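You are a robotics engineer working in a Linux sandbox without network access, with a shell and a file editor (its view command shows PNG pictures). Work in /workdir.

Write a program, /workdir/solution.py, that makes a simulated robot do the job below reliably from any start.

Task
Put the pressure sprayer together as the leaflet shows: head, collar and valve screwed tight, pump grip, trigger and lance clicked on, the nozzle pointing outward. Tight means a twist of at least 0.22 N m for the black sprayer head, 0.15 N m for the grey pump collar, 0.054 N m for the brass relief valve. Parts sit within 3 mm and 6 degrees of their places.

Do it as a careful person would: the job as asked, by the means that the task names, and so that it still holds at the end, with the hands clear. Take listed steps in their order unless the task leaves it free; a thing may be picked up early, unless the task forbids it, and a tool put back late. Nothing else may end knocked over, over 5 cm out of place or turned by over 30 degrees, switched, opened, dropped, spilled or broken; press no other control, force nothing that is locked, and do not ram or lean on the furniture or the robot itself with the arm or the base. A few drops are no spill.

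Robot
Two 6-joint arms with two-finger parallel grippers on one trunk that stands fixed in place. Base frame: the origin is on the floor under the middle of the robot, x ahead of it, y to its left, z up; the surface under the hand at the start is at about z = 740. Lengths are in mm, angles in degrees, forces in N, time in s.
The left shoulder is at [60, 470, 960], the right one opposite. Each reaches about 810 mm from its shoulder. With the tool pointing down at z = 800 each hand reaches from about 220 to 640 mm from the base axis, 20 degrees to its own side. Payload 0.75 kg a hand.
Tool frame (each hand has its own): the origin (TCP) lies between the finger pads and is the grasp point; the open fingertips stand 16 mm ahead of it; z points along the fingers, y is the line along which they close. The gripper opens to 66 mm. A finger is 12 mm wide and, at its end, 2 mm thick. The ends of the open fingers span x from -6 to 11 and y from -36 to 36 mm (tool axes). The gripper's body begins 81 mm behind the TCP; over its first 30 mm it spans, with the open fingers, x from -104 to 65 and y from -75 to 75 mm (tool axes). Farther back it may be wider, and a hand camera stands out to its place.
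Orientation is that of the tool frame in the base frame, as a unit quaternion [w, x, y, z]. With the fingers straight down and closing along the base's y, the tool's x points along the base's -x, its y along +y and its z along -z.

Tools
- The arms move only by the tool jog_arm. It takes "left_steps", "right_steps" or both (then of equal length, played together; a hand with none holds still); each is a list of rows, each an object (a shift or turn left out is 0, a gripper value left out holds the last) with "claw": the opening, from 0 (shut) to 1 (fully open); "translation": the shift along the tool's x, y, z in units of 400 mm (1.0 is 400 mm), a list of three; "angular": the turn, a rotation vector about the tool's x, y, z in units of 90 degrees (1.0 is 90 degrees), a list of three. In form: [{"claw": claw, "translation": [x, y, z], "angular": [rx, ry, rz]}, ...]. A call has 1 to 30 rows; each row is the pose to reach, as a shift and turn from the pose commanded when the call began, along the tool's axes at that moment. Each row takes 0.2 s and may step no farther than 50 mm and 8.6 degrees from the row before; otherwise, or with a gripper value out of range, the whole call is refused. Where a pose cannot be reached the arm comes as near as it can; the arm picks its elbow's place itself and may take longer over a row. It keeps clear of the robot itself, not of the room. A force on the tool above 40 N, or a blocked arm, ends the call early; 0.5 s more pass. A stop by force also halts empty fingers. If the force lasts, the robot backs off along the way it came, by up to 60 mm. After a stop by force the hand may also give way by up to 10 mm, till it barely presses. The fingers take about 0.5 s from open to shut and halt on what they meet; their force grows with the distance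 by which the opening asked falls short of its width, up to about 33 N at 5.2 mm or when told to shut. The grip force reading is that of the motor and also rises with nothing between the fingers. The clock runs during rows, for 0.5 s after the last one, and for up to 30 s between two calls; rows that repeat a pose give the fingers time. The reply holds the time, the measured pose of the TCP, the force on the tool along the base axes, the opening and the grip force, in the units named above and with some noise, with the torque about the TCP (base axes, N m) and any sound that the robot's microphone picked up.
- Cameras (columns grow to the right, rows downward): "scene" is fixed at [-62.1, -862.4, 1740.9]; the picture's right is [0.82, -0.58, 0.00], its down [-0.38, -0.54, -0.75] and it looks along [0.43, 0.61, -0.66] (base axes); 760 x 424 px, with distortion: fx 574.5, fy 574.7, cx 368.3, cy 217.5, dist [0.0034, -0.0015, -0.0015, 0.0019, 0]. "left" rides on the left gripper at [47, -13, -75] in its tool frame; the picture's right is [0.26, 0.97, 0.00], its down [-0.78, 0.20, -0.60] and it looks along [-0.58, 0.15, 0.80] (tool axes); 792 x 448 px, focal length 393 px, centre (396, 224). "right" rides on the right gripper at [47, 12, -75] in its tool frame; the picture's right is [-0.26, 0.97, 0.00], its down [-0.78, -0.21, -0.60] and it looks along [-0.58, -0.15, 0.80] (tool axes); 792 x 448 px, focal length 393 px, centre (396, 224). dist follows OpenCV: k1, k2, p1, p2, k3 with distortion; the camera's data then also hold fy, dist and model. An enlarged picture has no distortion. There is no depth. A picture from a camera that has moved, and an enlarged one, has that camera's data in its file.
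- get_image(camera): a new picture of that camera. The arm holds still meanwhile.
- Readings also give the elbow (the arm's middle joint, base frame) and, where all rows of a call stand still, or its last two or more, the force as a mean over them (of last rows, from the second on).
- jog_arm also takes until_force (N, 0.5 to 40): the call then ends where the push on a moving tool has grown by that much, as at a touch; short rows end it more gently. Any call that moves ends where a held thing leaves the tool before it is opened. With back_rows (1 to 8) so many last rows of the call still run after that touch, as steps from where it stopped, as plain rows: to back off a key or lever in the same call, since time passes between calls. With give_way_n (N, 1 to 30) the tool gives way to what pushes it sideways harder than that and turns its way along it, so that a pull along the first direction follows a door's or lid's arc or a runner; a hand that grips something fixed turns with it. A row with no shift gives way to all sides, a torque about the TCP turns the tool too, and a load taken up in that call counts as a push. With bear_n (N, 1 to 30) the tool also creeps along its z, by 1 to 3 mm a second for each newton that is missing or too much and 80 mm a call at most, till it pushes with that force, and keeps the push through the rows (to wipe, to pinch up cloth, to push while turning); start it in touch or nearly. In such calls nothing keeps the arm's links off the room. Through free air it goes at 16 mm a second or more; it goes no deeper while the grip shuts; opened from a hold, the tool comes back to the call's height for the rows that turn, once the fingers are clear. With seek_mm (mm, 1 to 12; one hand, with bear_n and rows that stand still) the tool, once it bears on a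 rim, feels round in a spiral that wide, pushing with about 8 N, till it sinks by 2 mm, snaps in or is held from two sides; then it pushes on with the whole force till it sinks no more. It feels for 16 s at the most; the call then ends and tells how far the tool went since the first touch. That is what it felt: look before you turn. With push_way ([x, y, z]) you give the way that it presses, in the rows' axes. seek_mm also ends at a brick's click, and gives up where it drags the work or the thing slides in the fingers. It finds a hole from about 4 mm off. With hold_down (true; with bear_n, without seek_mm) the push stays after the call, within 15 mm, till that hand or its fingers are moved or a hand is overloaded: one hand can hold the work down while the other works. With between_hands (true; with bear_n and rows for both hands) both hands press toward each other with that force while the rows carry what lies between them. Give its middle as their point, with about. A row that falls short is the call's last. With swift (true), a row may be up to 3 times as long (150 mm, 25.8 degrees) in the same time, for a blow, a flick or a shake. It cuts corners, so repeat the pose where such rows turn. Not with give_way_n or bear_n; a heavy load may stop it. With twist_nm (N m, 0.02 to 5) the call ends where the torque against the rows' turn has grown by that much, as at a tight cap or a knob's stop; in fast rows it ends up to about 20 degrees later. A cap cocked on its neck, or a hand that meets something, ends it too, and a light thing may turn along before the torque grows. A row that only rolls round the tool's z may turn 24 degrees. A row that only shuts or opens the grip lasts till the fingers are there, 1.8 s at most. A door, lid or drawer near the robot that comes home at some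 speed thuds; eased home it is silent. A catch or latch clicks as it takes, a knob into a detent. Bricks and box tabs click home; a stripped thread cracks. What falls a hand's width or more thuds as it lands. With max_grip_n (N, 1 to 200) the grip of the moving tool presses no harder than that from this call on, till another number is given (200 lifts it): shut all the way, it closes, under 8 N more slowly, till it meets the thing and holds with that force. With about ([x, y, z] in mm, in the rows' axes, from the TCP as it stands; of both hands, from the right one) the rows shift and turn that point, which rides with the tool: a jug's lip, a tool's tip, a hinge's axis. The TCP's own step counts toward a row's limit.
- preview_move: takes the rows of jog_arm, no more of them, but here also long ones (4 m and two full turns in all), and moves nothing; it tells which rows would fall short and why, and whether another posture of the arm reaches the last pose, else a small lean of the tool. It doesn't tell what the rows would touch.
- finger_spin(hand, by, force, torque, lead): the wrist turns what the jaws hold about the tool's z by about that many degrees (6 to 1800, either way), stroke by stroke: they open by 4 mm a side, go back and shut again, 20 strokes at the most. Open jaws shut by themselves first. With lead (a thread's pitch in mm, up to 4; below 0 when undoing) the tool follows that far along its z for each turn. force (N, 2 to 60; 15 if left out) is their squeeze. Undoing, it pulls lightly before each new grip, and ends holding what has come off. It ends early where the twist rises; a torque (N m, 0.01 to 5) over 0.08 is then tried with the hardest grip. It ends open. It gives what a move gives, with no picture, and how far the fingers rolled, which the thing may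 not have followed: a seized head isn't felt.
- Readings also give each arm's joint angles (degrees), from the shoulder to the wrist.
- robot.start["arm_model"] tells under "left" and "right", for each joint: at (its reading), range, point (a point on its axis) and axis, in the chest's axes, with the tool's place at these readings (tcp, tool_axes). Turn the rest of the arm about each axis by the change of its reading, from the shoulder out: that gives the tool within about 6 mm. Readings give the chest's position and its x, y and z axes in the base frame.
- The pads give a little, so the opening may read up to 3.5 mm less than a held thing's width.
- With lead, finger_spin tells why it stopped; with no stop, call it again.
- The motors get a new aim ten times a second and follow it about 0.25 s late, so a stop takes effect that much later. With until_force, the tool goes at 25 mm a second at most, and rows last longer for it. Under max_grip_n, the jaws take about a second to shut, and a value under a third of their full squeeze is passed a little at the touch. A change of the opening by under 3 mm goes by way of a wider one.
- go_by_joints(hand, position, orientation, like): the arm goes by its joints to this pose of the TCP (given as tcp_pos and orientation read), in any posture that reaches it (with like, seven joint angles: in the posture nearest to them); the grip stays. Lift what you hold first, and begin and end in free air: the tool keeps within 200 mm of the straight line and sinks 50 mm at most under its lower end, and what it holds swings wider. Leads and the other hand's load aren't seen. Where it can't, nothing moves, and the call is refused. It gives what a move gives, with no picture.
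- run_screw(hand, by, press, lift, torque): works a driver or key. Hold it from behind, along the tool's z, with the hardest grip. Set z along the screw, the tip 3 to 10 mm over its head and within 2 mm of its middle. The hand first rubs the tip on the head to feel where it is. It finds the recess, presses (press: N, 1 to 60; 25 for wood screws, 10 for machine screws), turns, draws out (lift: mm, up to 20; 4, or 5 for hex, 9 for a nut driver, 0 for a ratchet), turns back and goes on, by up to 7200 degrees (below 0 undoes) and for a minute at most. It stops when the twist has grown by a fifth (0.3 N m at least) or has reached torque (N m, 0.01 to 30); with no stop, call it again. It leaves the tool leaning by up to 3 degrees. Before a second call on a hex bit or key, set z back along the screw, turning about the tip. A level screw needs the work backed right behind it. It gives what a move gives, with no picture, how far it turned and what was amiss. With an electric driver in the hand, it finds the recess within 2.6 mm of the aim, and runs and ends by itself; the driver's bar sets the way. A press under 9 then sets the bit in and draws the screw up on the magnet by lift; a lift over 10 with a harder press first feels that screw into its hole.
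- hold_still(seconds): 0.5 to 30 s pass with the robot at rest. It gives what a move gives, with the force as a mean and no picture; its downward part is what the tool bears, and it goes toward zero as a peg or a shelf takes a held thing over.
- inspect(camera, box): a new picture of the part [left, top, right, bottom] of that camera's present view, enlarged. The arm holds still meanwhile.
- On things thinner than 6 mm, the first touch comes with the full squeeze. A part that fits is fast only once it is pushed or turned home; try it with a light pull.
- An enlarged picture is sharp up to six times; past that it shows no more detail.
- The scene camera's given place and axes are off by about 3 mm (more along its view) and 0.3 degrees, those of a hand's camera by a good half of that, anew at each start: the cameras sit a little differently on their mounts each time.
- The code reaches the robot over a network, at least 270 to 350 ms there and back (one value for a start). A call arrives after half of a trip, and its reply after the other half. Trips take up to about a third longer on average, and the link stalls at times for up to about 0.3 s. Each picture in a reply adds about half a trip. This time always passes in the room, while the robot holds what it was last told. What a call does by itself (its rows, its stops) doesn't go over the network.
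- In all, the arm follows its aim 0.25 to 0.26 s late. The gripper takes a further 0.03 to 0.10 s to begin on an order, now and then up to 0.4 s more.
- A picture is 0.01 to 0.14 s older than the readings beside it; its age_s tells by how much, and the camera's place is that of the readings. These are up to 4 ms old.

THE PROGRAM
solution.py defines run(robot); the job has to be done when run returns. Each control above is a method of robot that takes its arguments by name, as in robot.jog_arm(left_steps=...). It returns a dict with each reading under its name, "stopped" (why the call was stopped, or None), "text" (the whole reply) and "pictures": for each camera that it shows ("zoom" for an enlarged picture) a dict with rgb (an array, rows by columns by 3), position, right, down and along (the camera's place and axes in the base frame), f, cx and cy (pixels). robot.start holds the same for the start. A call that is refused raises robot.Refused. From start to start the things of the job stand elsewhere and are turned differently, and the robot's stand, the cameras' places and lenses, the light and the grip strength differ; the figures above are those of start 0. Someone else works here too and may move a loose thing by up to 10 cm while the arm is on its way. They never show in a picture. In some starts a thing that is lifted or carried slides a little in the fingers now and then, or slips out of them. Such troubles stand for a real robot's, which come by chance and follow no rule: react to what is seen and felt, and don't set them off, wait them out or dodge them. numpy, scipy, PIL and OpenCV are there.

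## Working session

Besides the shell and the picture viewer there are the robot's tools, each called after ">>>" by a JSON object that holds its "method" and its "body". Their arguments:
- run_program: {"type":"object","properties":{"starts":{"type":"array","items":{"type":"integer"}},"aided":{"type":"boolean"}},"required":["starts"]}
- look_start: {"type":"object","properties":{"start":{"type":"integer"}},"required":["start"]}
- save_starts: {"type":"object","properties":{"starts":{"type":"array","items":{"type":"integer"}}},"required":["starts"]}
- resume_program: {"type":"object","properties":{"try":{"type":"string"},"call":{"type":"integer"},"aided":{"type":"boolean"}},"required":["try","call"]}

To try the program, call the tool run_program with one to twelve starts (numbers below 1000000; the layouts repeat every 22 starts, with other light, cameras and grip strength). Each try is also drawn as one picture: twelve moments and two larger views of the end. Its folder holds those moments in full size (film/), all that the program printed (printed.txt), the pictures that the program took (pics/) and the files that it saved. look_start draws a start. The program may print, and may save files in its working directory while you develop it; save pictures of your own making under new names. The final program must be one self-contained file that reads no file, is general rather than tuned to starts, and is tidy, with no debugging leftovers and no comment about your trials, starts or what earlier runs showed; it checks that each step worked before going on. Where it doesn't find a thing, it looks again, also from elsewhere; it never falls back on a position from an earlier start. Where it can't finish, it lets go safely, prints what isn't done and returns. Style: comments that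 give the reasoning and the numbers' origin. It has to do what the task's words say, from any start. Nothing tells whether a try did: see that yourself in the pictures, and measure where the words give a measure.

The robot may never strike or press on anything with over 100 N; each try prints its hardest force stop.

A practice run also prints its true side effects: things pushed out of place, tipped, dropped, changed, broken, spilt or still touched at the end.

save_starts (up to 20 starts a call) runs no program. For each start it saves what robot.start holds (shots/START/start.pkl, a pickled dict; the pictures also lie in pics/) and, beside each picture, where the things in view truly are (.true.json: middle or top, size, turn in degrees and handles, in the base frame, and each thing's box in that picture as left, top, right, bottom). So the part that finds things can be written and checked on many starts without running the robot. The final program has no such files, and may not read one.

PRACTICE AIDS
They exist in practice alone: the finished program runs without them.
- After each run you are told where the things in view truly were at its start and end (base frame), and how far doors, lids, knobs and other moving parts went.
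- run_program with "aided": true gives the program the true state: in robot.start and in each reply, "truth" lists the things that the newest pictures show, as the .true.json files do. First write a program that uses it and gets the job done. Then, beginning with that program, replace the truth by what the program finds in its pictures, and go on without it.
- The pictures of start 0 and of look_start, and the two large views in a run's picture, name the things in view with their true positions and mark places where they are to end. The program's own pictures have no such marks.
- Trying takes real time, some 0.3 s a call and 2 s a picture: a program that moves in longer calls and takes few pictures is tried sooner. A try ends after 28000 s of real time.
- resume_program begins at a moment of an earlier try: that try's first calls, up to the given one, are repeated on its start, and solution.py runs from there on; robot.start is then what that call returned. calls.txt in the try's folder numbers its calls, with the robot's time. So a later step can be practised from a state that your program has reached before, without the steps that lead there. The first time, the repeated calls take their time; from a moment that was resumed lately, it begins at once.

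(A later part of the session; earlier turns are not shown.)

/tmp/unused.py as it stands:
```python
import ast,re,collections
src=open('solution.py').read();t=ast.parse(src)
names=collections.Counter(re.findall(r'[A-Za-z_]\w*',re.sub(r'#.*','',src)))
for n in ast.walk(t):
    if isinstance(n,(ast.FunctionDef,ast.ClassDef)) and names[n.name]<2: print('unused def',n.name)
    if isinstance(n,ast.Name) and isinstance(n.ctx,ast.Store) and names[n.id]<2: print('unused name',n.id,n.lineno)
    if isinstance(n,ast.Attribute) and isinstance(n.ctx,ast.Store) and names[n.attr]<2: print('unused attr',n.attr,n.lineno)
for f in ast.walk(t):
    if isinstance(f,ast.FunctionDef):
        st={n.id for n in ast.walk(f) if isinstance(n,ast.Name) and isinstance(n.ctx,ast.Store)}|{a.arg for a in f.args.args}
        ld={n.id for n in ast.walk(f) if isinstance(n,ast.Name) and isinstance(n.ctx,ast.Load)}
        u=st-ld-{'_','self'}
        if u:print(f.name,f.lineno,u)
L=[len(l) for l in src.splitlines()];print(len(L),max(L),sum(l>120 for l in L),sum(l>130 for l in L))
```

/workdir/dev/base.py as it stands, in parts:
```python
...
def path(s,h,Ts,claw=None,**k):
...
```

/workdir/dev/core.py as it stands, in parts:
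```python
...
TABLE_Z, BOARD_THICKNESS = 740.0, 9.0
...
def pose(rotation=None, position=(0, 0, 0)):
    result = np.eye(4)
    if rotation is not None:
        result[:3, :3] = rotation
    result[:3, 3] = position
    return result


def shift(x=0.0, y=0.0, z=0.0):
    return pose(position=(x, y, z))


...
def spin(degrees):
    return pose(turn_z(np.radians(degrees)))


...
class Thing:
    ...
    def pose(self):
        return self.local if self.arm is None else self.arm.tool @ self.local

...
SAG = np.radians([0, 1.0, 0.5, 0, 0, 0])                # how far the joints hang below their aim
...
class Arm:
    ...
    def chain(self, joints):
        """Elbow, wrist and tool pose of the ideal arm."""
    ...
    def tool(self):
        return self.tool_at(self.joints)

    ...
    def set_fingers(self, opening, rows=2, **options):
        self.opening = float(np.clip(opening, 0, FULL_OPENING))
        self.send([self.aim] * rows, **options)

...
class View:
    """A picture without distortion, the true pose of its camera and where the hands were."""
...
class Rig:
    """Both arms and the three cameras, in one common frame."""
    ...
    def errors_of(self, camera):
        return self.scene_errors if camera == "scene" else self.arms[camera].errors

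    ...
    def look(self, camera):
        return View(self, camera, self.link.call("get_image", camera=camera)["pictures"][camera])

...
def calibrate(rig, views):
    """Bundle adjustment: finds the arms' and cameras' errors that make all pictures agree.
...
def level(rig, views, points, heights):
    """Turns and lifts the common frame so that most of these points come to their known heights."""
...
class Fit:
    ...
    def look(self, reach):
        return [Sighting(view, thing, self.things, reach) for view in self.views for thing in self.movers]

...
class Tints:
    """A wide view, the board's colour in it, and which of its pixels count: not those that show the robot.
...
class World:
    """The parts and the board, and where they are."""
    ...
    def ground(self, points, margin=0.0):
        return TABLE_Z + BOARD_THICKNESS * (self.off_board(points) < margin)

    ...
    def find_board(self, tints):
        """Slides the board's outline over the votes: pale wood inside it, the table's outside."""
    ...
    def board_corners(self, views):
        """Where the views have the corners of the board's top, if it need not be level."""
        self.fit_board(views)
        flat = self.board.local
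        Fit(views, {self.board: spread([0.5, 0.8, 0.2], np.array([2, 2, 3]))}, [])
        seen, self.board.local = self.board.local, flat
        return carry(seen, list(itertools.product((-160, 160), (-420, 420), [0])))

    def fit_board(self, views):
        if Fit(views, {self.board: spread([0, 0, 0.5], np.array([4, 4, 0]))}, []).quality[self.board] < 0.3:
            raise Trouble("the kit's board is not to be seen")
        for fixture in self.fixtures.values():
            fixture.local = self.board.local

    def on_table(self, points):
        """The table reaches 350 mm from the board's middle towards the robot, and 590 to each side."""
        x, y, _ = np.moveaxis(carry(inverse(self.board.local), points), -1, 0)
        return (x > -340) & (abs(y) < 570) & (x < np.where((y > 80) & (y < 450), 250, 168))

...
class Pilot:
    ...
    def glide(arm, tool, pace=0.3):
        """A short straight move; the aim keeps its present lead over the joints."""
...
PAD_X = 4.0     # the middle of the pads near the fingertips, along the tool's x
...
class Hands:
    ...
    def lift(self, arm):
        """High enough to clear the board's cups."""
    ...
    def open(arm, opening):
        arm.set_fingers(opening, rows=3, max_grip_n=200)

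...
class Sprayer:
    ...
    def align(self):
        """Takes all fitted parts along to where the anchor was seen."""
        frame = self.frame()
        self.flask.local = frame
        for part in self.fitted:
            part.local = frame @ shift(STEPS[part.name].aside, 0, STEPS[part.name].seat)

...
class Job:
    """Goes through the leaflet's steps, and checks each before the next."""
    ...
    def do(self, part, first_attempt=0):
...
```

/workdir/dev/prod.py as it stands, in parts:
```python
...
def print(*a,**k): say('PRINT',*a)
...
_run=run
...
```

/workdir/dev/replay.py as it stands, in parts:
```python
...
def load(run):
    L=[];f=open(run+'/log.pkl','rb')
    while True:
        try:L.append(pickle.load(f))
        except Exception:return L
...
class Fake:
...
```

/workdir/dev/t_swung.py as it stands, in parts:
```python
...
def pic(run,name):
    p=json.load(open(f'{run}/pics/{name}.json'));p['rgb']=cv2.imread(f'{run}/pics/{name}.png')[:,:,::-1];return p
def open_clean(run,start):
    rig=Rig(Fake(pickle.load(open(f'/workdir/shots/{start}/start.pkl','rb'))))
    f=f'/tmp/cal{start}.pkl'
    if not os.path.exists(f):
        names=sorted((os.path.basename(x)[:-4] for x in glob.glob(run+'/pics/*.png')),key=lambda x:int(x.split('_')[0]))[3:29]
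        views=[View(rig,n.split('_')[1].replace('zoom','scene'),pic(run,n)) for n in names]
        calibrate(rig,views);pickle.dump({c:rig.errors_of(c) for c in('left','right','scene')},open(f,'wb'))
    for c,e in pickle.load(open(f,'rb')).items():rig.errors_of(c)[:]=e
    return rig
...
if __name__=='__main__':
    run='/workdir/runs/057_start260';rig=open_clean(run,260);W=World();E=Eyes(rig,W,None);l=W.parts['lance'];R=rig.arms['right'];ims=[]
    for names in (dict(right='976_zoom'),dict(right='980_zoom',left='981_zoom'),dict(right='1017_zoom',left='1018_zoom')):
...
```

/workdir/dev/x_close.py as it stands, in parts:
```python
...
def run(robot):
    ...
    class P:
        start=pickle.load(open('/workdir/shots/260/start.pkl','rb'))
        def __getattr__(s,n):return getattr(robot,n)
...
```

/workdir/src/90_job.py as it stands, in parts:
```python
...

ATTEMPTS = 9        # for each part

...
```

```bash
cd /workdir && ./build && cat > /tmp/b.py <<'EOF'
from t_swung import *
run='/workdir/runs/057_start260';rig=Rig(Fake(pickle.load(open('/workdir/shots/260/start.pkl','rb'))));world=World();boards={}
names=sorted((os.path.basename(x)[:-4] for x in glob.glob(run+'/pics/*.png')),key=lambda x:int(x.split('_')[0]))[3:29]
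views=[View(rig,n.split('_')[1].replace('zoom','scene'),pic(run,n)) for n in names]
s,points=calibrate(rig,views);tints=[Tints(v,boards) for v in views];world.find_board(tints);points=points[world.on_table(points)]
level(rig,views,points,world.ground(points));level(rig,views,world.board_corners(views),TABLE_Z+BOARD_THICKNESS);world.fit_board(views)
print(s,world.board.local)
pickle.dump(dict(err={c:rig.errors_of(c) for c in('left','right','scene')},board=world.board.local,fix={k:t.local for k,t in world.fixtures.items()},boards=boards),open('/workdir/cache/state260.pkl','wb'))
EOF
./py /tmp/b.py; cat > dev/x_swung.py <<'EOF'
# practice only: goes on from the moment before the fingers shut on the lance in 057/260
def run(robot):
    spy=Spy(robot);now=spy.start;_st['start']='/workdir/shots/260/start.pkl';spy.start=pickle.load(open(_st['start'],'rb'))
    def go(job):
        W=job.world;rig=job.rig;R=rig.arms['right'];X=pickle.load(open('/workdir/cache/state260.pkl','rb'));rig.link.readings=now
        for c,e in X['err'].items():rig.errors_of(c)[:]=e
        for k,t in W.fixtures.items():t.local=X['fix'][k]
        job.eyes.boards=X['boards']
        for a in rig.arms.values():a.aim=a.chain(a.joints-SAG)[2]
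        S=job.sprayer;S.head.local=shift(282,57,876)@spin(-87);S.fitted=[p for p in W.parts.values() if p.name not in('flask','lance')];S.align()
        R.opening=20.6;rig.look('right');R.set_fingers(0,rows=3,max_grip_n=200);rig.look('right')
        job.proven=True;l=W.parts['lance'];l.arm,R.load=R,l;l.local=shift(PAD_X,0,8)@pose(R.tool[:3,:3]).T@spin(-90)@shift(z=-27)
        job.hands.lift(R)
        for a in rig.arms.values():a.go(a.joints-SAG)
        job.do(l)
    Job.run=go
    try:_run(spy)
    except Exception:say('CRASH',traceback.format_exc())
    say('END cpu %.0f'%time.process_time())
EOF
./build dev/prod.py dev/x_swung.py
```

```text
{'left': np.int64(1565), 'right': np.int64(1596), 'scene': np.int64(546)} [[  1.     0.02  -0.   557.06]
 [ -0.02   1.    -0.   -27.58]
 [  0.     0.     1.   749.  ]
 [  0.     0.     0.     1.  ]]
```

>>> {"method": "resume_program", "body": {"try": "057_start260", "call": 915}}

```text
start 260: the program ran to its end; ended at 1680 s after 43 calls; force stops 0; side effects: none; picture: runs/062_start260/film.png
truly, at the start (base frame, mm): teal sprayer flask middle [520.0, 57.0, 824.0], turned 7.0 degrees; white strainer tube middle [417.0, 349.0, 797.0], turned 7.0 degrees; red neck seal middle [472.0, 203.0, 759.0], turned -91.0 degrees; brass pump barrel middle [653.0, 38.0, 808.0], turned -47.0 degrees; piston rod middle [467.0, -157.0, 820.0], turned -91.0 degrees; black sprayer head middle [707.0, 191.0, 780.0], turned 157.0 degrees; grey pump collar middle [390.0, -61.0, 755.0], turned 98.0 degrees; yellow pump grip middle [677.0, -139.0, 764.0], turned -66.0 degrees; brass relief valve middle [408.0, -184.0, 761.0], turned 119.0 degrees; red thumb trigger middle [665.0, -363.0, 760.0], turned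 -112.0 degrees; brass spray lance middle [574.0, -353.0, 789.0], turned -91.0 degrees; sprayer kit board middle [559.0, -28.0, 776.0], turned -91.0 degrees
truly, at the end (base frame, mm): teal sprayer flask middle [281.0, 56.0, 815.0], turned 18.0 degrees; piston rod middle [282.0, 55.0, 898.0], turned -37.0 degrees; black sprayer head middle [281.0, 74.0, 907.0], turned -89.0 degrees; grey pump collar middle [281.0, 56.0, 937.0], turned -93.0 degrees; yellow pump grip middle [282.0, 55.0, 969.0], turned 98.0 degrees; brass relief valve middle [281.0, 96.0, 925.0], turned -107.0 degrees; red thumb trigger middle [281.0, 126.0, 924.0], turned 86.0 degrees; brass spray lance middle [282.0, -10.0, 945.0], turned -90.0 degrees
```

```bash
cd /workdir && ./build; D=$(ls -d runs/06*_start260 | tail -1); echo $D; cut -c1-170 $D/out.txt | head -120
```

```text
runs/062_start260
[6 p5 1616s] CHECKPOINT lance call 6
[6 p5 1616s] hold_over(R)
[7 p5 1616s] .fit() -> [lance] lance q0.62 d[ 0.3 -0.4  0.5] r[ 0.3 -0.7 -1.6] r 
[10 p15 1633s] .watch(L 220 20 [lance]) ->  az-9 el23 d217 
[12 p17 1633s] ..fit() -> [head] head q0.72 d[-2.2 -1.3  0.2] r[ 0. -0. -0.] lr 
[12 p17 1633s] .locate([L,R]) ->  [280.6  59.1 740.2] y-87   
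[14 p18 1633s] .fit() -> [lance] lance q0.60 d[ 0.7 -1.1  2.2] r[-1.8  0.6 -1. ] rl 
[14 p18 1633s] enter(R 182 head)
[18 p22 1640s] ..watch(L 220 20 [lance]) ->  az-38 el23 d305 
[19 p23 1640s] ..fit() -> [lance,head] lance q0.59 d[ 0.3  0.6 -0.3] r[ 1.3 -0.3  0.1] head q0.71 d[ 0.1 -0.7  0.2] r[-0.  0.  0.] rll 
[19 p23 1640s] .measure(R 182 head sides=2) ->  rel[ 1.4 -1.3  1.2] tilt0.9 
[21 p25 1643s] .settle(R tries=25) -> 1.31 miss[0.3 0.1 1.3] 0.5deg 
[26 p30 1647s] ..fit() -> [lance,head] lance q0.58 d[0.2 0.2 0.1] r[ 0.7 -0.   0.1] head q0.70 d[-0.  -0.   0.2] r[ 0.  -0.  -0.4] rl 
[26 p30 1647s] .measure(R 182 head) ->  rel[ 1.  -1.2 -3.8] tilt1.3 
[26 p30 1647s] click(R)
[28 p34 1652s] .lower(R 2) ->  off[1.  1.5 1.4] tilt0.3 yaw0 
[29 p36 1653s]   < jog_arm  heard: snap
[32 p41 1658s] .release(R relax=False)
[37 p47 1664s] ..fit() -> [head] head q0.63 d[1.5 0.5 0.5] r[-0.  -0.  -2.2] lr 
[37 p47 1664s] .locate([L,R]) ->  [279.7  57.5 740.5] y-90   
[39 p49 1664s] .search(lance) -> 0.60 lance q0.60 d[ 0.5 -0.8 -3. ] r[ 0.5 -0.7 -2. ] lr 
[39 p49 1664s] .fit() -> [lance,head] lance q0.61 d[ 0.   0.  -0.1] r[-0.1 -0.  -0.2] head q0.60 d[ 0.2  0.1 -0.1] r[-0.  -0.  -0.1] lr 
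[39 p49 1664s] look_at(lance [L,R]) -> True off[ 0.8  0.5 -0.3] tilt0.9 yaw0  
[39 p49 1664s] DONE lance 48s 33 calls cpu4
[39 p49 1664s] PRINT The sprayer is put together.
[39 p49 1664s] finish()
[43 p54 1680s] END cpu 4
```

```bash
cd /workdir && cat > dev/x_swung.py <<'EOF'
# practice only: goes on from the moment before the fingers shut on the lance in 057/260
def run(robot):
    spy=Spy(robot);now=spy.start;_st['start']='/workdir/shots/260/start.pkl';spy.start=pickle.load(open(_st['start'],'rb'))
    def go(job):
        W=job.world;rig=job.rig;R=rig.arms['right'];X=pickle.load(open('/workdir/cache/state260.pkl','rb'));rig.link.readings=now
        for c,e in pickle.load(open('/workdir/cache/cal260.pkl','rb')).items():rig.errors_of(c)[:]=e
        for k,t in W.fixtures.items():t.local=X['fix'][k]
        job.eyes.boards=X['boards']
        for a in rig.arms.values():a.aim=a.chain(a.joints-SAG)[2]
        S=job.sprayer;S.head.local=shift(282,57,876)@spin(-87);S.fitted=[p for p in W.parts.values() if p.name not in('flask','lance')];S.align()
        if R.width>18:
            R.opening=20.6;rig.look('right');R.set_fingers(0,rows=3,max_grip_n=200);rig.look('right')
            job.pilot.glide(R,shift(z=45)@R.tool);rig.look('right')
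        R.opening=0
        for c,e in X['err'].items():rig.errors_of(c)[:]=e
        job.proven=True;l=W.parts['lance'];l.arm,R.load=R,l;l.local=shift(PAD_X,0,8)@pose(R.tool[:3,:3]).T@spin(-90)@shift(z=-27)
        for a in rig.arms.values():a.go(a.joints-SAG)
        job.do(l)
    Job.run=go
    try:_run(spy)
    except Exception:say('CRASH',traceback.format_exc())
    say('END cpu %.0f'%time.process_time())
EOF
./build dev/prod.py dev/x_swung.py
```

```text
(no output)
```

>>> {"method": "resume_program", "body": {"try": "057_start260", "call": 915}}

```text
start 260: the program ran to its end; ended at 1690 s after 48 calls; force stops 0; side effects: none; picture: runs/063_start260/film.png
truly, at the start (base frame, mm): teal sprayer flask middle [520.0, 57.0, 824.0], turned 7.0 degrees; white strainer tube middle [417.0, 349.0, 797.0], turned 7.0 degrees; red neck seal middle [472.0, 203.0, 759.0], turned -91.0 degrees; brass pump barrel middle [653.0, 38.0, 808.0], turned -47.0 degrees; piston rod middle [467.0, -157.0, 820.0], turned -91.0 degrees; black sprayer head middle [707.0, 191.0, 780.0], turned 157.0 degrees; grey pump collar middle [390.0, -61.0, 755.0], turned 98.0 degrees; yellow pump grip middle [677.0, -139.0, 764.0], turned -66.0 degrees; brass relief valve middle [408.0, -184.0, 761.0], turned 119.0 degrees; red thumb trigger middle [665.0, -363.0, 760.0], turned -112.0 degrees; brass spray lance middle [574.0, -353.0, 789.0], turned -91.0 degrees; sprayer kit board middle [559.0, -28.0, 776.0], turned -91.0 degrees
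truly, at the end (base frame, mm): teal sprayer flask middle [282.0, 55.0, 815.0], turned 18.0 degrees; piston rod middle [282.0, 55.0, 898.0], turned -36.0 degrees; black sprayer head middle [282.0, 73.0, 907.0], turned -89.0 degrees; grey pump collar middle [282.0, 55.0, 937.0], turned -93.0 degrees; yellow pump grip middle [282.0, 55.0, 969.0], turned 98.0 degrees; brass relief valve middle [282.0, 95.0, 925.0], turned -107.0 degrees; red thumb trigger middle [281.0, 125.0, 924.0], turned 87.0 degrees; brass spray lance middle [283.0, -11.0, 945.0], turned -90.0 degrees
```

```bash
cd /workdir && ./build; D=$(ls -d runs/06*_start260 | tail -1); echo $D; cut -c1-150 $D/out.txt | head -120
```

```text
runs/063_start260
[7 p5 1616s] CHECKPOINT lance call 7
[7 p5 1616s] hold_over(R)
[8 p6 1616s] .fit() -> [lance] lance q0.58 d[ 0.4 -0.3  0.6] r[-0.3 -0.6 -1.4] r 
[11 p16 1634s] .watch(L 220 20 [lance]) ->  az-8 el24 d217 
[13 p18 1634s] ..fit() -> [head] head q0.72 d[-2.3 -1.3  0.2] r[0. 0. 0.] lr 
[13 p18 1634s] .locate([L,R]) ->  [280.6  59.2 740.2] y-87   
[15 p20 1634s] .fit() -> [lance] lance q0.60 d[ 0.6 -1.1  2.1] r[-1.8  0.6 -0.9] rl 
[15 p20 1634s] enter(R 182 head)
[19 p24 1641s] ..watch(L 220 20 [lance]) ->  az21 el11 d215 
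[20 p25 1641s] ..fit() -> [lance,head] lance q0.61 d[ 0.1  0.1 -0.3] r[-0.  -0.2 -0.3] head q0.66 d[-0.  -0.7  0.2] r[ 0.  -0.  -0.1] rll 
[20 p25 1641s] .measure(R 182 head sides=2) ->  rel[ 1.  -1.4  1.7] tilt0.6 
[25 p29 1648s] .settle(R tries=25) -> 0.69 miss[-0.1  0.3 -0.6] 0.6deg 
[31 p36 1653s] ..fit() -> [lance,head] lance q0.62 d[-0.3  0.5 -0.6] r[1.3 0.2 0.6] head q0.62 d[-0.4  0.2 -0.3] r[-0.   0.   0.3] rl 
[31 p36 1653s] .measure(R 182 head) ->  rel[-0.1 -0.  -8. ] tilt0.8 
[31 p36 1653s] click(R)
[32 p38 1656s] .lower(R 2) ->  off[0.  1.1 1.5] tilt0.1 yaw-0 
[33 p40 1658s]   < jog_arm  heard: snap
[36 p46 1663s] .release(R relax=False)
[41 p52 1668s] ..fit() -> [head] head q0.63 d[2.1 1.4 0.1] r[-0.  -0.  -2.6] lr 
[41 p52 1668s] .locate([L,R]) ->  [280.9  57.5 740.1] y-89   
[43 p54 1668s] .search(lance) -> 0.67 lance q0.67 d[ 0.4 -1.6 -3.2] r[ 0.3 -0.8 -2.3] lr 
[43 p54 1668s] .fit() -> [lance,head] lance q0.67 d[ 0.  -0.2 -0. ] r[-0.1 -0.  -0.2] head q0.56 d[ 0.3 -0.3  0.2] r[-0.  -0.  -0.4] lr 
[43 p54 1668s] look_at(lance [L,R]) -> True off[ 0.8  0.2 -0.7] tilt0.9 yaw0  
[43 p54 1668s] DONE lance 52s 36 calls cpu4
[43 p54 1668s] PRINT The sprayer is put together.
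[43 p54 1668s] finish()
[48 p62 1690s] END cpu 5
```

```bash
cd /workdir; ./build dev/prod.py dev/x_swung.py
```

```text
(no output)
```

>>> {"method": "resume_program", "body": {"try": "057_start260", "call": 917}}

```text
start 260: the program ran to its end; ended at 1685 s after 40 calls; force stops 0; side effects: none; picture: runs/064_start260/film.png
truly, at the start (base frame, mm): teal sprayer flask middle [520.0, 57.0, 824.0], turned 7.0 degrees; white strainer tube middle [417.0, 349.0, 797.0], turned 7.0 degrees; red neck seal middle [472.0, 203.0, 759.0], turned -91.0 degrees; brass pump barrel middle [653.0, 38.0, 808.0], turned -47.0 degrees; piston rod middle [467.0, -157.0, 820.0], turned -91.0 degrees; black sprayer head middle [707.0, 191.0, 780.0], turned 157.0 degrees; grey pump collar middle [390.0, -61.0, 755.0], turned 98.0 degrees; yellow pump grip middle [677.0, -139.0, 764.0], turned -66.0 degrees; brass relief valve middle [408.0, -184.0, 761.0], turned 119.0 degrees; red thumb trigger middle [665.0, -363.0, 760.0], turned -112.0 degrees; brass spray lance middle [574.0, -353.0, 789.0], turned -91.0 degrees; sprayer kit board middle [559.0, -28.0, 776.0], turned -91.0 degrees
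truly, at the end (base frame, mm): teal sprayer flask middle [282.0, 56.0, 815.0], turned 19.0 degrees; piston rod middle [282.0, 56.0, 898.0], turned -36.0 degrees; black sprayer head middle [281.0, 74.0, 907.0], turned -89.0 degrees; grey pump collar middle [282.0, 56.0, 937.0], turned -92.0 degrees; yellow pump grip middle [282.0, 56.0, 969.0], turned 98.0 degrees; brass relief valve middle [281.0, 96.0, 925.0], turned -106.0 degrees; red thumb trigger middle [280.0, 126.0, 924.0], turned 87.0 degrees; brass spray lance middle [283.0, -10.0, 945.0], turned -89.0 degrees
```

```bash
cd /workdir && ./build; D=$(ls -d runs/06*_start260 | tail -1); echo $D; cut -c1-150 $D/out.txt | head -130
```

```text
runs/064_start260
[2 p3 1615s] CHECKPOINT lance call 2
[2 p3 1615s] hold_over(R)
[3 p4 1615s] .fit() -> [lance] lance q0.58 d[ 0.4 -0.2  0.5] r[-0.3 -0.5 -1.1] r 
[6 p14 1632s] .watch(L 220 20 [lance]) ->  az-9 el23 d216 
[8 p16 1632s] ..fit() -> [head] head q0.73 d[-2.2 -1.2  0.2] r[ 0. -0. -0.] lr 
[8 p16 1632s] .locate([L,R]) ->  [280.6  59.2 740.2] y-87   
[10 p17 1632s] .fit() -> [lance] lance q0.60 d[ 0.9 -0.9  0.5] r[-1.3  2.9 -1.1] rl 
[10 p17 1632s] enter(R 182 head)
[13 p20 1636s] ..fit() -> [lance,head] lance q0.60 d[ 0.3  0.1 -1.4] r[ 0.4 -0.5 -0.4] head q0.66 d[ 0.2 -0.3  0.1] r[ 0.  -0.  -0.1] rl 
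[13 p20 1636s] .measure(R 182 head sides=2) ->  rel[ 1.8 -0.9  4.7] tilt0.4 
[19 p24 1644s] .settle(R tries=25) -> 0.90 miss[-0.3 -0.4 -0.8] 0.4deg 
[23 p28 1647s] ..fit() -> [lance,head] lance q0.61 d[-0.1  0.2  0.9] r[0.4 0.4 0.7] head q0.70 d[-0.2 -0.5  0.4] r[-0. -0.  0.] rl 
[23 p28 1647s] .measure(R 182 head) ->  rel[ 0.5 -0.6 -3.6] tilt0.7 
[23 p28 1647s] click(R)
[24 p30 1650s] .lower(R 2) ->  off[0.  0.4 1.6] tilt0.2 yaw0 
[25 p32 1652s]   < jog_arm  heard: snap
[28 p38 1657s] .release(R relax=False)
[33 p44 1662s] ..fit() -> [head] head q0.70 d[1.1 1.2 0.2] r[ 0.  -0.  -1.7] lr 
[33 p44 1662s] .locate([L,R]) ->  [280.5  58.1 740.2] y-89   
[35 p46 1662s] .search(lance) -> 0.61 lance q0.61 d[ 0.2 -1.3 -2.8] r[ 0.4 -0.8 -0.9] lr 
[35 p46 1662s] .fit() -> [lance,head] lance q0.62 d[ 0.  0. -0.] r[-0.  -0.1 -0.3] head q0.64 d[ 0.1 -0.3  0.1] r[-0. -0. -0.] lr 
[35 p46 1662s] look_at(lance [L,R]) -> True off[ 0.7 -0.1 -0.3] tilt0.9 yaw1  
[35 p46 1662s] DONE lance 48s 33 calls cpu3
[35 p46 1662s] PRINT The sprayer is put together.
[35 p46 1662s] finish()
[40 p55 1685s] END cpu 4
```

```bash
cd /workdir && sed -i "s/R.opening=20.6;rig.look('right');R.set_fingers(0/R.set_fingers(20.6);rig.look('right');R.set_fingers(0/" dev/x_swung.py && ./build dev/prod.py dev/x_swung.py
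```

```text
(no output)
```

>>> {"method": "resume_program", "body": {"try": "057_start260", "call": 914}}

```text
start 260: the program ran to its end; ended at 1921 s after 169 calls; force stops 0; side effects: none; picture: runs/065_start260/film.png
truly, at the start (base frame, mm): teal sprayer flask middle [520.0, 57.0, 824.0], turned 7.0 degrees; white strainer tube middle [417.0, 349.0, 797.0], turned 7.0 degrees; red neck seal middle [472.0, 203.0, 759.0], turned -91.0 degrees; brass pump barrel middle [653.0, 38.0, 808.0], turned -47.0 degrees; piston rod middle [467.0, -157.0, 820.0], turned -91.0 degrees; black sprayer head middle [707.0, 191.0, 780.0], turned 157.0 degrees; grey pump collar middle [390.0, -61.0, 755.0], turned 98.0 degrees; yellow pump grip middle [677.0, -139.0, 764.0], turned -66.0 degrees; brass relief valve middle [408.0, -184.0, 761.0], turned 119.0 degrees; red thumb trigger middle [665.0, -363.0, 760.0], turned -112.0 degrees; brass spray lance middle [574.0, -353.0, 789.0], turned -91.0 degrees; sprayer kit board middle [559.0, -28.0, 776.0], turned -91.0 degrees
truly, at the end (base frame, mm): teal sprayer flask middle [284.0, 58.0, 815.0], turned 23.0 degrees; white strainer tube middle [283.0, 57.0, 853.0], turned -69.0 degrees; red neck seal middle [284.0, 57.0, 895.0], turned 64.0 degrees; brass pump barrel middle [284.0, 57.0, 882.0], turned 75.0 degrees; piston rod middle [284.0, 57.0, 898.0], turned -32.0 degrees; black sprayer head middle [282.0, 75.0, 907.0], turned -85.0 degrees; grey pump collar middle [284.0, 58.0, 937.0], turned -88.0 degrees; yellow pump grip middle [284.0, 57.0, 969.0], turned 102.0 degrees; brass relief valve middle [280.0, 97.0, 925.0], turned -102.0 degrees; brass spray lance middle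 [289.0, -8.0, 945.0], turned -87.0 degrees
```

```bash
cd /workdir && ./build; D=$(ls -d runs/06*_start260 | tail -1); echo $D; cut -c1-150 $D/out.txt | head -130
```

```text
runs/065_start260
[8 p960 1616s] CHECKPOINT lance call 8
[8 p960 1616s] hold_over(R)
[9 p961 1616s] .fit() ->  lance q0.22 d[ 0.7 -2.1 -0.3] r[-0.8  2.3 -0.2] r 
[9 p963 1616s] .search(lance) -> 0.50 lance q0.50 d[ 0.4 -0.5 -0.7] r[ 1.5 -5.9 -0.1] r 
[9 p963 1616s] !! hold_over(R) NoWay the lance can't be brought to its place as it is held
[9 p963 1616s] PRINT lance: the lance can't be brought to its place as it is held
[9 p963 1616s] recover(lance regrasp=False)
[17 p973 1634s] .watch(L 330 ignore=[flask,strainer,seal,head,barrel,rod,collar,grip,valve,trigger]) ->  az7 el22 d328 
[19 p974 1634s] ..fit() -> [head] head q0.63 d[-2.5 -0.9  0.2] r[-0.   0.   0.2] lr 
[19 p974 1634s] .locate([L,R]) ->  [281.   59.4 740.2] y-87   
[19 p974 1634s] hold_over(R)
[20 p975 1634s] .fit() -> [lance] lance q0.47 d[-0.1 -0.4  0.1] r[-0.2  0.2 -0.8] r 
[20 p975 1634s] !! hold_over(R) NoWay the lance can't be brought to its place as it is held
[20 p975 1634s] PRINT lance: the lance can't be brought to its place as it is held
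[20 p975 1634s] recover(lance regrasp=False)
[27 p980 1645s] .watch(L 330 ignore=[flask,strainer,seal,head,barrel,rod,collar,grip,valve,trigger]) ->  az7 el22 d327 
[29 p981 1645s] ..fit() -> [head] head q0.64 d[-0.1  0.   0.1] r[-0.   0.  -0.1] lr 
[29 p981 1645s] .locate([L,R]) ->  [281.   59.5 740.1] y-87   
[29 p981 1645s] hold_over(R)
[30 p982 1645s] .fit() -> [lance] lance q0.46 d[ 0.1  0.  -0. ] r[0.  0.1 0. ] r 
[30 p982 1645s] !! hold_over(R) NoWay the lance can't be brought to its place as it is held
[30 p982 1645s] PRINT lance: the lance can't be brought to its place as it is held
[30 p982 1645s] recover(lance regrasp=True)
[37 p987 1656s] .watch(L 330 ignore=[flask,strainer,seal,head,barrel,rod,collar,grip,valve,trigger]) ->  az7 el22 d327 
[39 p989 1656s] ..fit() -> [head] head q0.64 d[-0.  -0.1 -0.1] r[-0.  0.  0.] lr 
[39 p989 1656s] .locate([L,R]) ->  [281.   59.5 739.9] y-87   
[39 p989 1656s] .put_aside(R)
[39 p989 1656s] ..put(R)
[41 p994 1664s] ...fit() ->  lance q0.21 d[-2.   1.6  0.9] r[-0.1  2.7 -0.9] r 
[41 p995 1664s] ...search(lance) -> 0.00 lance q0.21 d[ 0.4  0.4 -0.3] r[-2.7 -1.  -0.6] r 
[41 p998 1664s] ...search(lance) -> 0.00 lance q0.26 d[ 0.4 -0.7 -0. ] r[2.5 0.9 1.9] r cpu3
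[42 p1000 1670s]   < jog_arm stopped in row 1 (right hand): the held thing left the tool; the commanded pose is now the measured one stopped in row 1 
[42 p1000 1670s] ...!! watch(L 280 20 ignore=[lance]) Trouble the left arm was stopped in row 1 (right hand): the held thing left the tool; the comman
[44 p1001 1673s] ...settle(R tries=3) -> 0.83  
[45 p1002 1674s] ...settle(R tries=3) -> 2.09  
[46 p1003 1676s] ...settle(R tries=3) -> 1.65  
[46 p1003 1676s] ...release(R)
[49 p1009 1681s] face(lance) ->  y-87 cpu4
[49 p1010 1681s] plans plan(r c0.7 h27 pitch70 roll0 yaw0) plan(r c0.7 h27 pitch70 roll0 yaw0) cpu1
[49 p1010 1681s] grasp(lance)
[51 p1014 1692s] .settle(R) -> 2.89  
[53 p1015 1694s] .fit() ->  lance q0.04 d[-0.6 -1.1 -0.2] r[ 0.3 -0.4 -0.7] r 
[54 p1017 1696s] .seek(lance)
[55 p1017 1698s] ..watch(R 300 55) ->  az-41 el56 d297 
[57 p1020 1702s] ..watch(R 300 55) ->  az-115 el57 d304 
[59 p1025 1702s] ..find(lance least=0.26) -> 0.48  cpu3
[59 p1025 1702s] ..confirm(lance)
[60 p1027 1708s] ...watch(R 264.89 45 [lance]) ->  az-114 el46 d272 
[62 p1029 1712s] ...watch(R 264.89 45 [lance]) ->  az-40 el45 d264 
[63 p1030 1712s] ...search(lance) -> 0.64 lance q0.64 d[ 1.  -1.7  0. ] r[-1.2 -0.8  1. ] rr 
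[63 p1030 1712s] ..confirm -> True  
[63 p1030 1712s] .seek ->  [ 410.3 -332.8  753.9] t92  cpu5
[63 p1032 1712s] plans plan(r c8.0 h30 pitch40 roll180 yaw0) cpu2
[63 p1032 1712s] grasp(lance)
[65 p1034 1717s] .fit() -> [lance] lance q0.52 d[-0.1  1.4 -1.1] r[ 1.4  1.  -1.1] r 
[68 p1036 1722s] .settle(R) -> 1.96  
[69 p1037 1722s] .fit() -> [lance] lance q0.54 d[-0.1  1.  -0.3] r[0.1 0.3 2. ] r 
[71 p1038 1725s] .settle(R) -> 9.41 miss[-3.8 -5.7 -6.4] 1.7deg 
[71 p1038 1725s] !! grasp(lance) Trouble the fingers are held up on their way to the lance
[71 p1038 1725s] PRINT lance: the fingers are held up on their way to the lance
[71 p1038 1725s] recover(lance regrasp=False)
[79 p1043 1737s] .is_on_sprayer(lance)
[79 p1043 1737s] .is_on_sprayer -> False  
[79 p1043 1737s] .confirm(lance)
[80 p1044 1740s] ..watch(R 264.89 45 [lance]) ->  az-39 el44 d261 
[82 p1046 1743s] ..watch(R 264.89 45 [lance]) ->  az-114 el45 d265 
[83 p1048 1743s] ..search(lance) -> 0.63 lance q0.63 d[-0.2 -2.1 -2.8] r[-2.1 -4.8 -1. ] rr 
[83 p1048 1743s] .confirm -> True  
[83 p1069 1743s] face(lance) ->  y-87 cpu21
[83 p1070 1743s] plans cpu1
[83 p1070 1743s] turn_over(lance False)
[83 p1090 1743s] .grasp(lance)
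[85 p1102 1776s] ..fit() -> [lance] lance q0.65 d[ 0.5  0.6 -0.1] r[-0.2 -0.1  0. ] r 
[86 p1103 1778s] ..settle(R) -> 1.53  
[87 p1103 1778s] ..fit() -> [lance] lance q0.64 d[ 0.1  0.3 -0.2] r[-0.1 -0.1  0.2] r 
[92 p1107 1785s] ..settle(R) -> 3.45 miss[-0.4 -1.8 -2.9] 0.6deg 
[96 p1109 1790s] ..settle(R) -> 4.10 miss[-2.2 -2.2 -2.6] 1.4deg 
[98 p1111 1793s] .grasp -> plan(r c6.0 h-17 pitch6 roll180 yaw0) w5.1 q[ 41.  32. 115. -45.  51. 141.] 
[99 p1112 1795s] .put(R)
[102 p1120 1806s] ..fit() -> [lance] lance q0.65 d[ 1.1  0.5 -4.5] r[-0.3  0.5 -1. ] r 
[104 p1121 1810s] ..settle(R tries=3) -> 2.40  
[105 p1122 1811s] ..settle(R tries=3) -> 2.00  
[106 p1123 1813s] ..settle(R tries=3) -> 1.89  
[106 p1123 1813s] ..release(R)
[109 p1125 1818s] turn_over -> True  cpu21
[109 p1127 1818s] plans plan(r c6.3 h30 pitch45 roll180 yaw0) plan(r c7.0 h30 pitch40 roll180 yaw0) cpu2
[109 p1127 1818s] grasp(lance)
[112 p1130 1825s] .settle(R) -> 0.77  
[114 p1132 1827s] .fit() -> [lance] lance q0.65 d[1.6 0.  0.2] r[0.1 1.2 2.3] r 
[115 p1133 1829s] .settle(R) -> 1.77  
[116 p1134 1829s] .fit() -> [lance] lance q0.65 d[0.2 0.1 0.6] r[0.  0.2 0.1] r 
[121 p1136 1836s] .settle(R) -> 4.54 miss[-3.6  0.2 -2.8] 0.6deg 
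[126 p1139 1842s] .settle(R) -> 4.61 miss[-3.7  0.2 -2.8] 0.5deg 
[128 p1140 1846s] grasp -> plan(r c6.3 h30 pitch45 roll180 yaw0) w14.6 q[  37.   54.   75.   26.   85. -156.] 
[129 p1141 1848s] hold_over(R)
[130 p1143 1848s] .fit() -> [lance] lance q0.62 d[ 0.7 -0.6 -0.4] r[-0.7 -0.1 -1.3] r 
[133 p1155 1866s] .travel(R) ->   cpu3
[134 p1159 1871s] .watch(L 220 20 [lance]) ->  az-142 el24 d218 
[136 p1164 1871s] ..fit() -> [head] head q0.66 d[-0.3 -0.4  0.1] r[ 0.  -0.  -0.5] lr 
[136 p1164 1871s] .locate([L,R]) ->  [280.5  59.8 740.1] y-87   
[138 p1166 1871s] .fit() -> [lance] lance q0.57 d[ 0.1 -0.7  0.1] r[-2.4 -0.3 -2.6] rl 
[138 p1166 1871s] enter(R 182 head)
[141 p1169 1875s] ..fit() -> [lance,head] lance q0.56 d[0.  0.  0.1] r[ 0.2 -0.3  0. ] head q0.62 d[ 0.1  0.  -0.3] r[-0.  -0.  -0.2] rl 
[141 p1169 1875s] .measure(R 182 head sides=2) ->  rel[0.5 0.4 7.4] tilt0.1 
[149 p1175 1886s] .settle(R tries=25) -> 0.58 miss[-0.4 -0.3  0.2] 0.4deg 
[153 p1178 1889s] ..fit() -> [lance,head] lance q0.58 d[ 0.2 -0.7  0.2] r[-1.4 -0.5 -0.6] head q0.61 d[ 0.1 -0.1 -0.3] r[-0.   0.  -0.1] rl 
[153 p1178 1889s] .measure(R 182 head) ->  rel[-1.5 -1.5 -5. ] tilt1.9 
[153 p1178 1889s] click(R)
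[154 p1180 1892s] .lower(R 2) ->  off[-1.5  2.5  7.6] tilt0.1 yaw-0 
[156 p1184 1895s]   < jog_arm  heard: snap
[158 p1188 1898s] .release(R relax=False)
[162 p1191 1902s] ..fit() -> [head] head q0.68 d[-0.2  1.2 -0.2] r[0.  0.  2.4] lr 
[162 p1191 1902s] .locate([L,R]) ->  [282.2  59.9 739.8] y-85   
[164 p1193 1902s] .search(lance) -> 0.57 lance q0.57 d[-0.2  1.   0.4] r[-2.1 -0.7  0.1] lr 
[164 p1194 1902s] .fit() -> [lance,head] lance q0.57 d[-0.1  0.1  0.1] r[-0.1 -0.  -0. ] head q0.67 d[0.1 0.2 0.1] r[-0.   0.  -0.1] lr 
[164 p1194 1902s] look_at(lance [L,R]) -> True off[ 1.4 -1.6 -0.3] tilt2.7 yaw-2  
[164 p1194 1902s] DONE lance 285s 156 calls cpu72
[164 p1194 1902s] PRINT The sprayer is put together.
[164 p1194 1902s] finish()
[169 p1200 1921s] END cpu 73
```

```bash
cd /workdir && sed -i 's/^ATTEMPTS = 9        # for each part/ATTEMPTS = 12       # for each part/' src/90_job.py && ./build && python3 /tmp/unused.py && diff cache/solution_057.py solution.py; cp solution.py cache/solution_066.py; md5sum solution.py; sed -n 1,50p solution.py; F=""; for s in 256 264 266; do F="$F $(ls runs/057_start$s/pics/*.png | awk -F/ '{print $NF, $0}' | sort -n | tail -4 | head -2 | cut -d' ' -f2)"; done; ./py dev/mont.py 2 600 $F
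```

```text
hides 285 {'eye'}
surface 288 {'step'}
edges 291 {'eye'}
2881 120 0 0
1825c1825
<         """Measures how the part sits in the fingers; it may have slid down or swung about the pads."""
---
>         """Measures how the part sits in the fingers; it may have slid down, or swung about the pads or their tips."""
1829c1829
<             pads, down = np.add(PADS, (PAD_X, 0, 0)), -arm.tool[2, :3]
---
>             pivots, down = np.array([(PAD_X, 0, 10), (PAD_X, 0, 16)]), -arm.tool[2, :3]
1831,1832c1831,1832
<                 guesses = [pose(turn_y(np.radians(angle)), pads) @ shift(*slide * down - pads) @ part.local
<                            for angle in range(-72, 73, 6) for slide in slides]
---
>                 guesses = [pose(turn_y(np.radians(angle)), pivot) @ shift(*slide * down - pivot) @ part.local
>                            for pivot in pivots for angle in range(-72, 73, 6) for slide in slides]
2484c2484
< ATTEMPTS = 9        # for each part
---
> ATTEMPTS = 12       # for each part
5d5b7a53f9c56c18e21e759ef33f9fa1  solution.py
"""Puts the pressure sprayer together, in the leaflet's order.

The parts fit with under a millimetre of play, but the arms are soft and their readings are
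several degrees off. So the program goes by what it sees:

1. Both hands look over the table. The wood grain in their pictures calibrates arms and cameras.
2. The parts are found by colour, and measured by fitting the edges of their models.
3. The flask is set down where an upright hand can work over it.
4. For each part one hand grasps and carries, and the other watches from the side. Part and
   mouth are measured in the same pictures, so that what is left of the arms' errors drops out.
5. Head, collar and valve are turned until the measured twist exceeds the task's figure;
   grip, trigger and lance are pressed until their catch is heard. Before the lance goes on,
   one more stroke proves that head and collar are still tight.

Each part is measured in its place before the next is begun. After any trouble the part is looked
for anew and its step is repeated. Lengths are in mm and forces in N. Angles are in degrees, except
for joint angles and twists of a pose, which are in radians.
"""
import contextlib
import functools
import itertools
import re

import cv2
import numpy as np
from scipy.spatial import ConvexHull
from scipy.spatial.transform import Rotation

TABLE_Z, BOARD_THICKNESS = 740.0, 9.0
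UP = np.array([0.0, 0.0, 1.0])
SIDES = ("left", "right")


class Trouble(Exception):
    """A step did not work; the message says what was seen or felt."""


class NoWay(Trouble):
    """A move was not begun, because it is out of reach or something is in the way."""


class Lost(Exception):
    """The job can't be finished."""


# --------------------------------------------------------------------------------------
# Poses: 4 x 4 matrices in mm. A twist is a rotation vector (rad) and a shift (mm).
# --------------------------------------------------------------------------------------

def pose(rotation=None, position=(0, 0, 0)):
```

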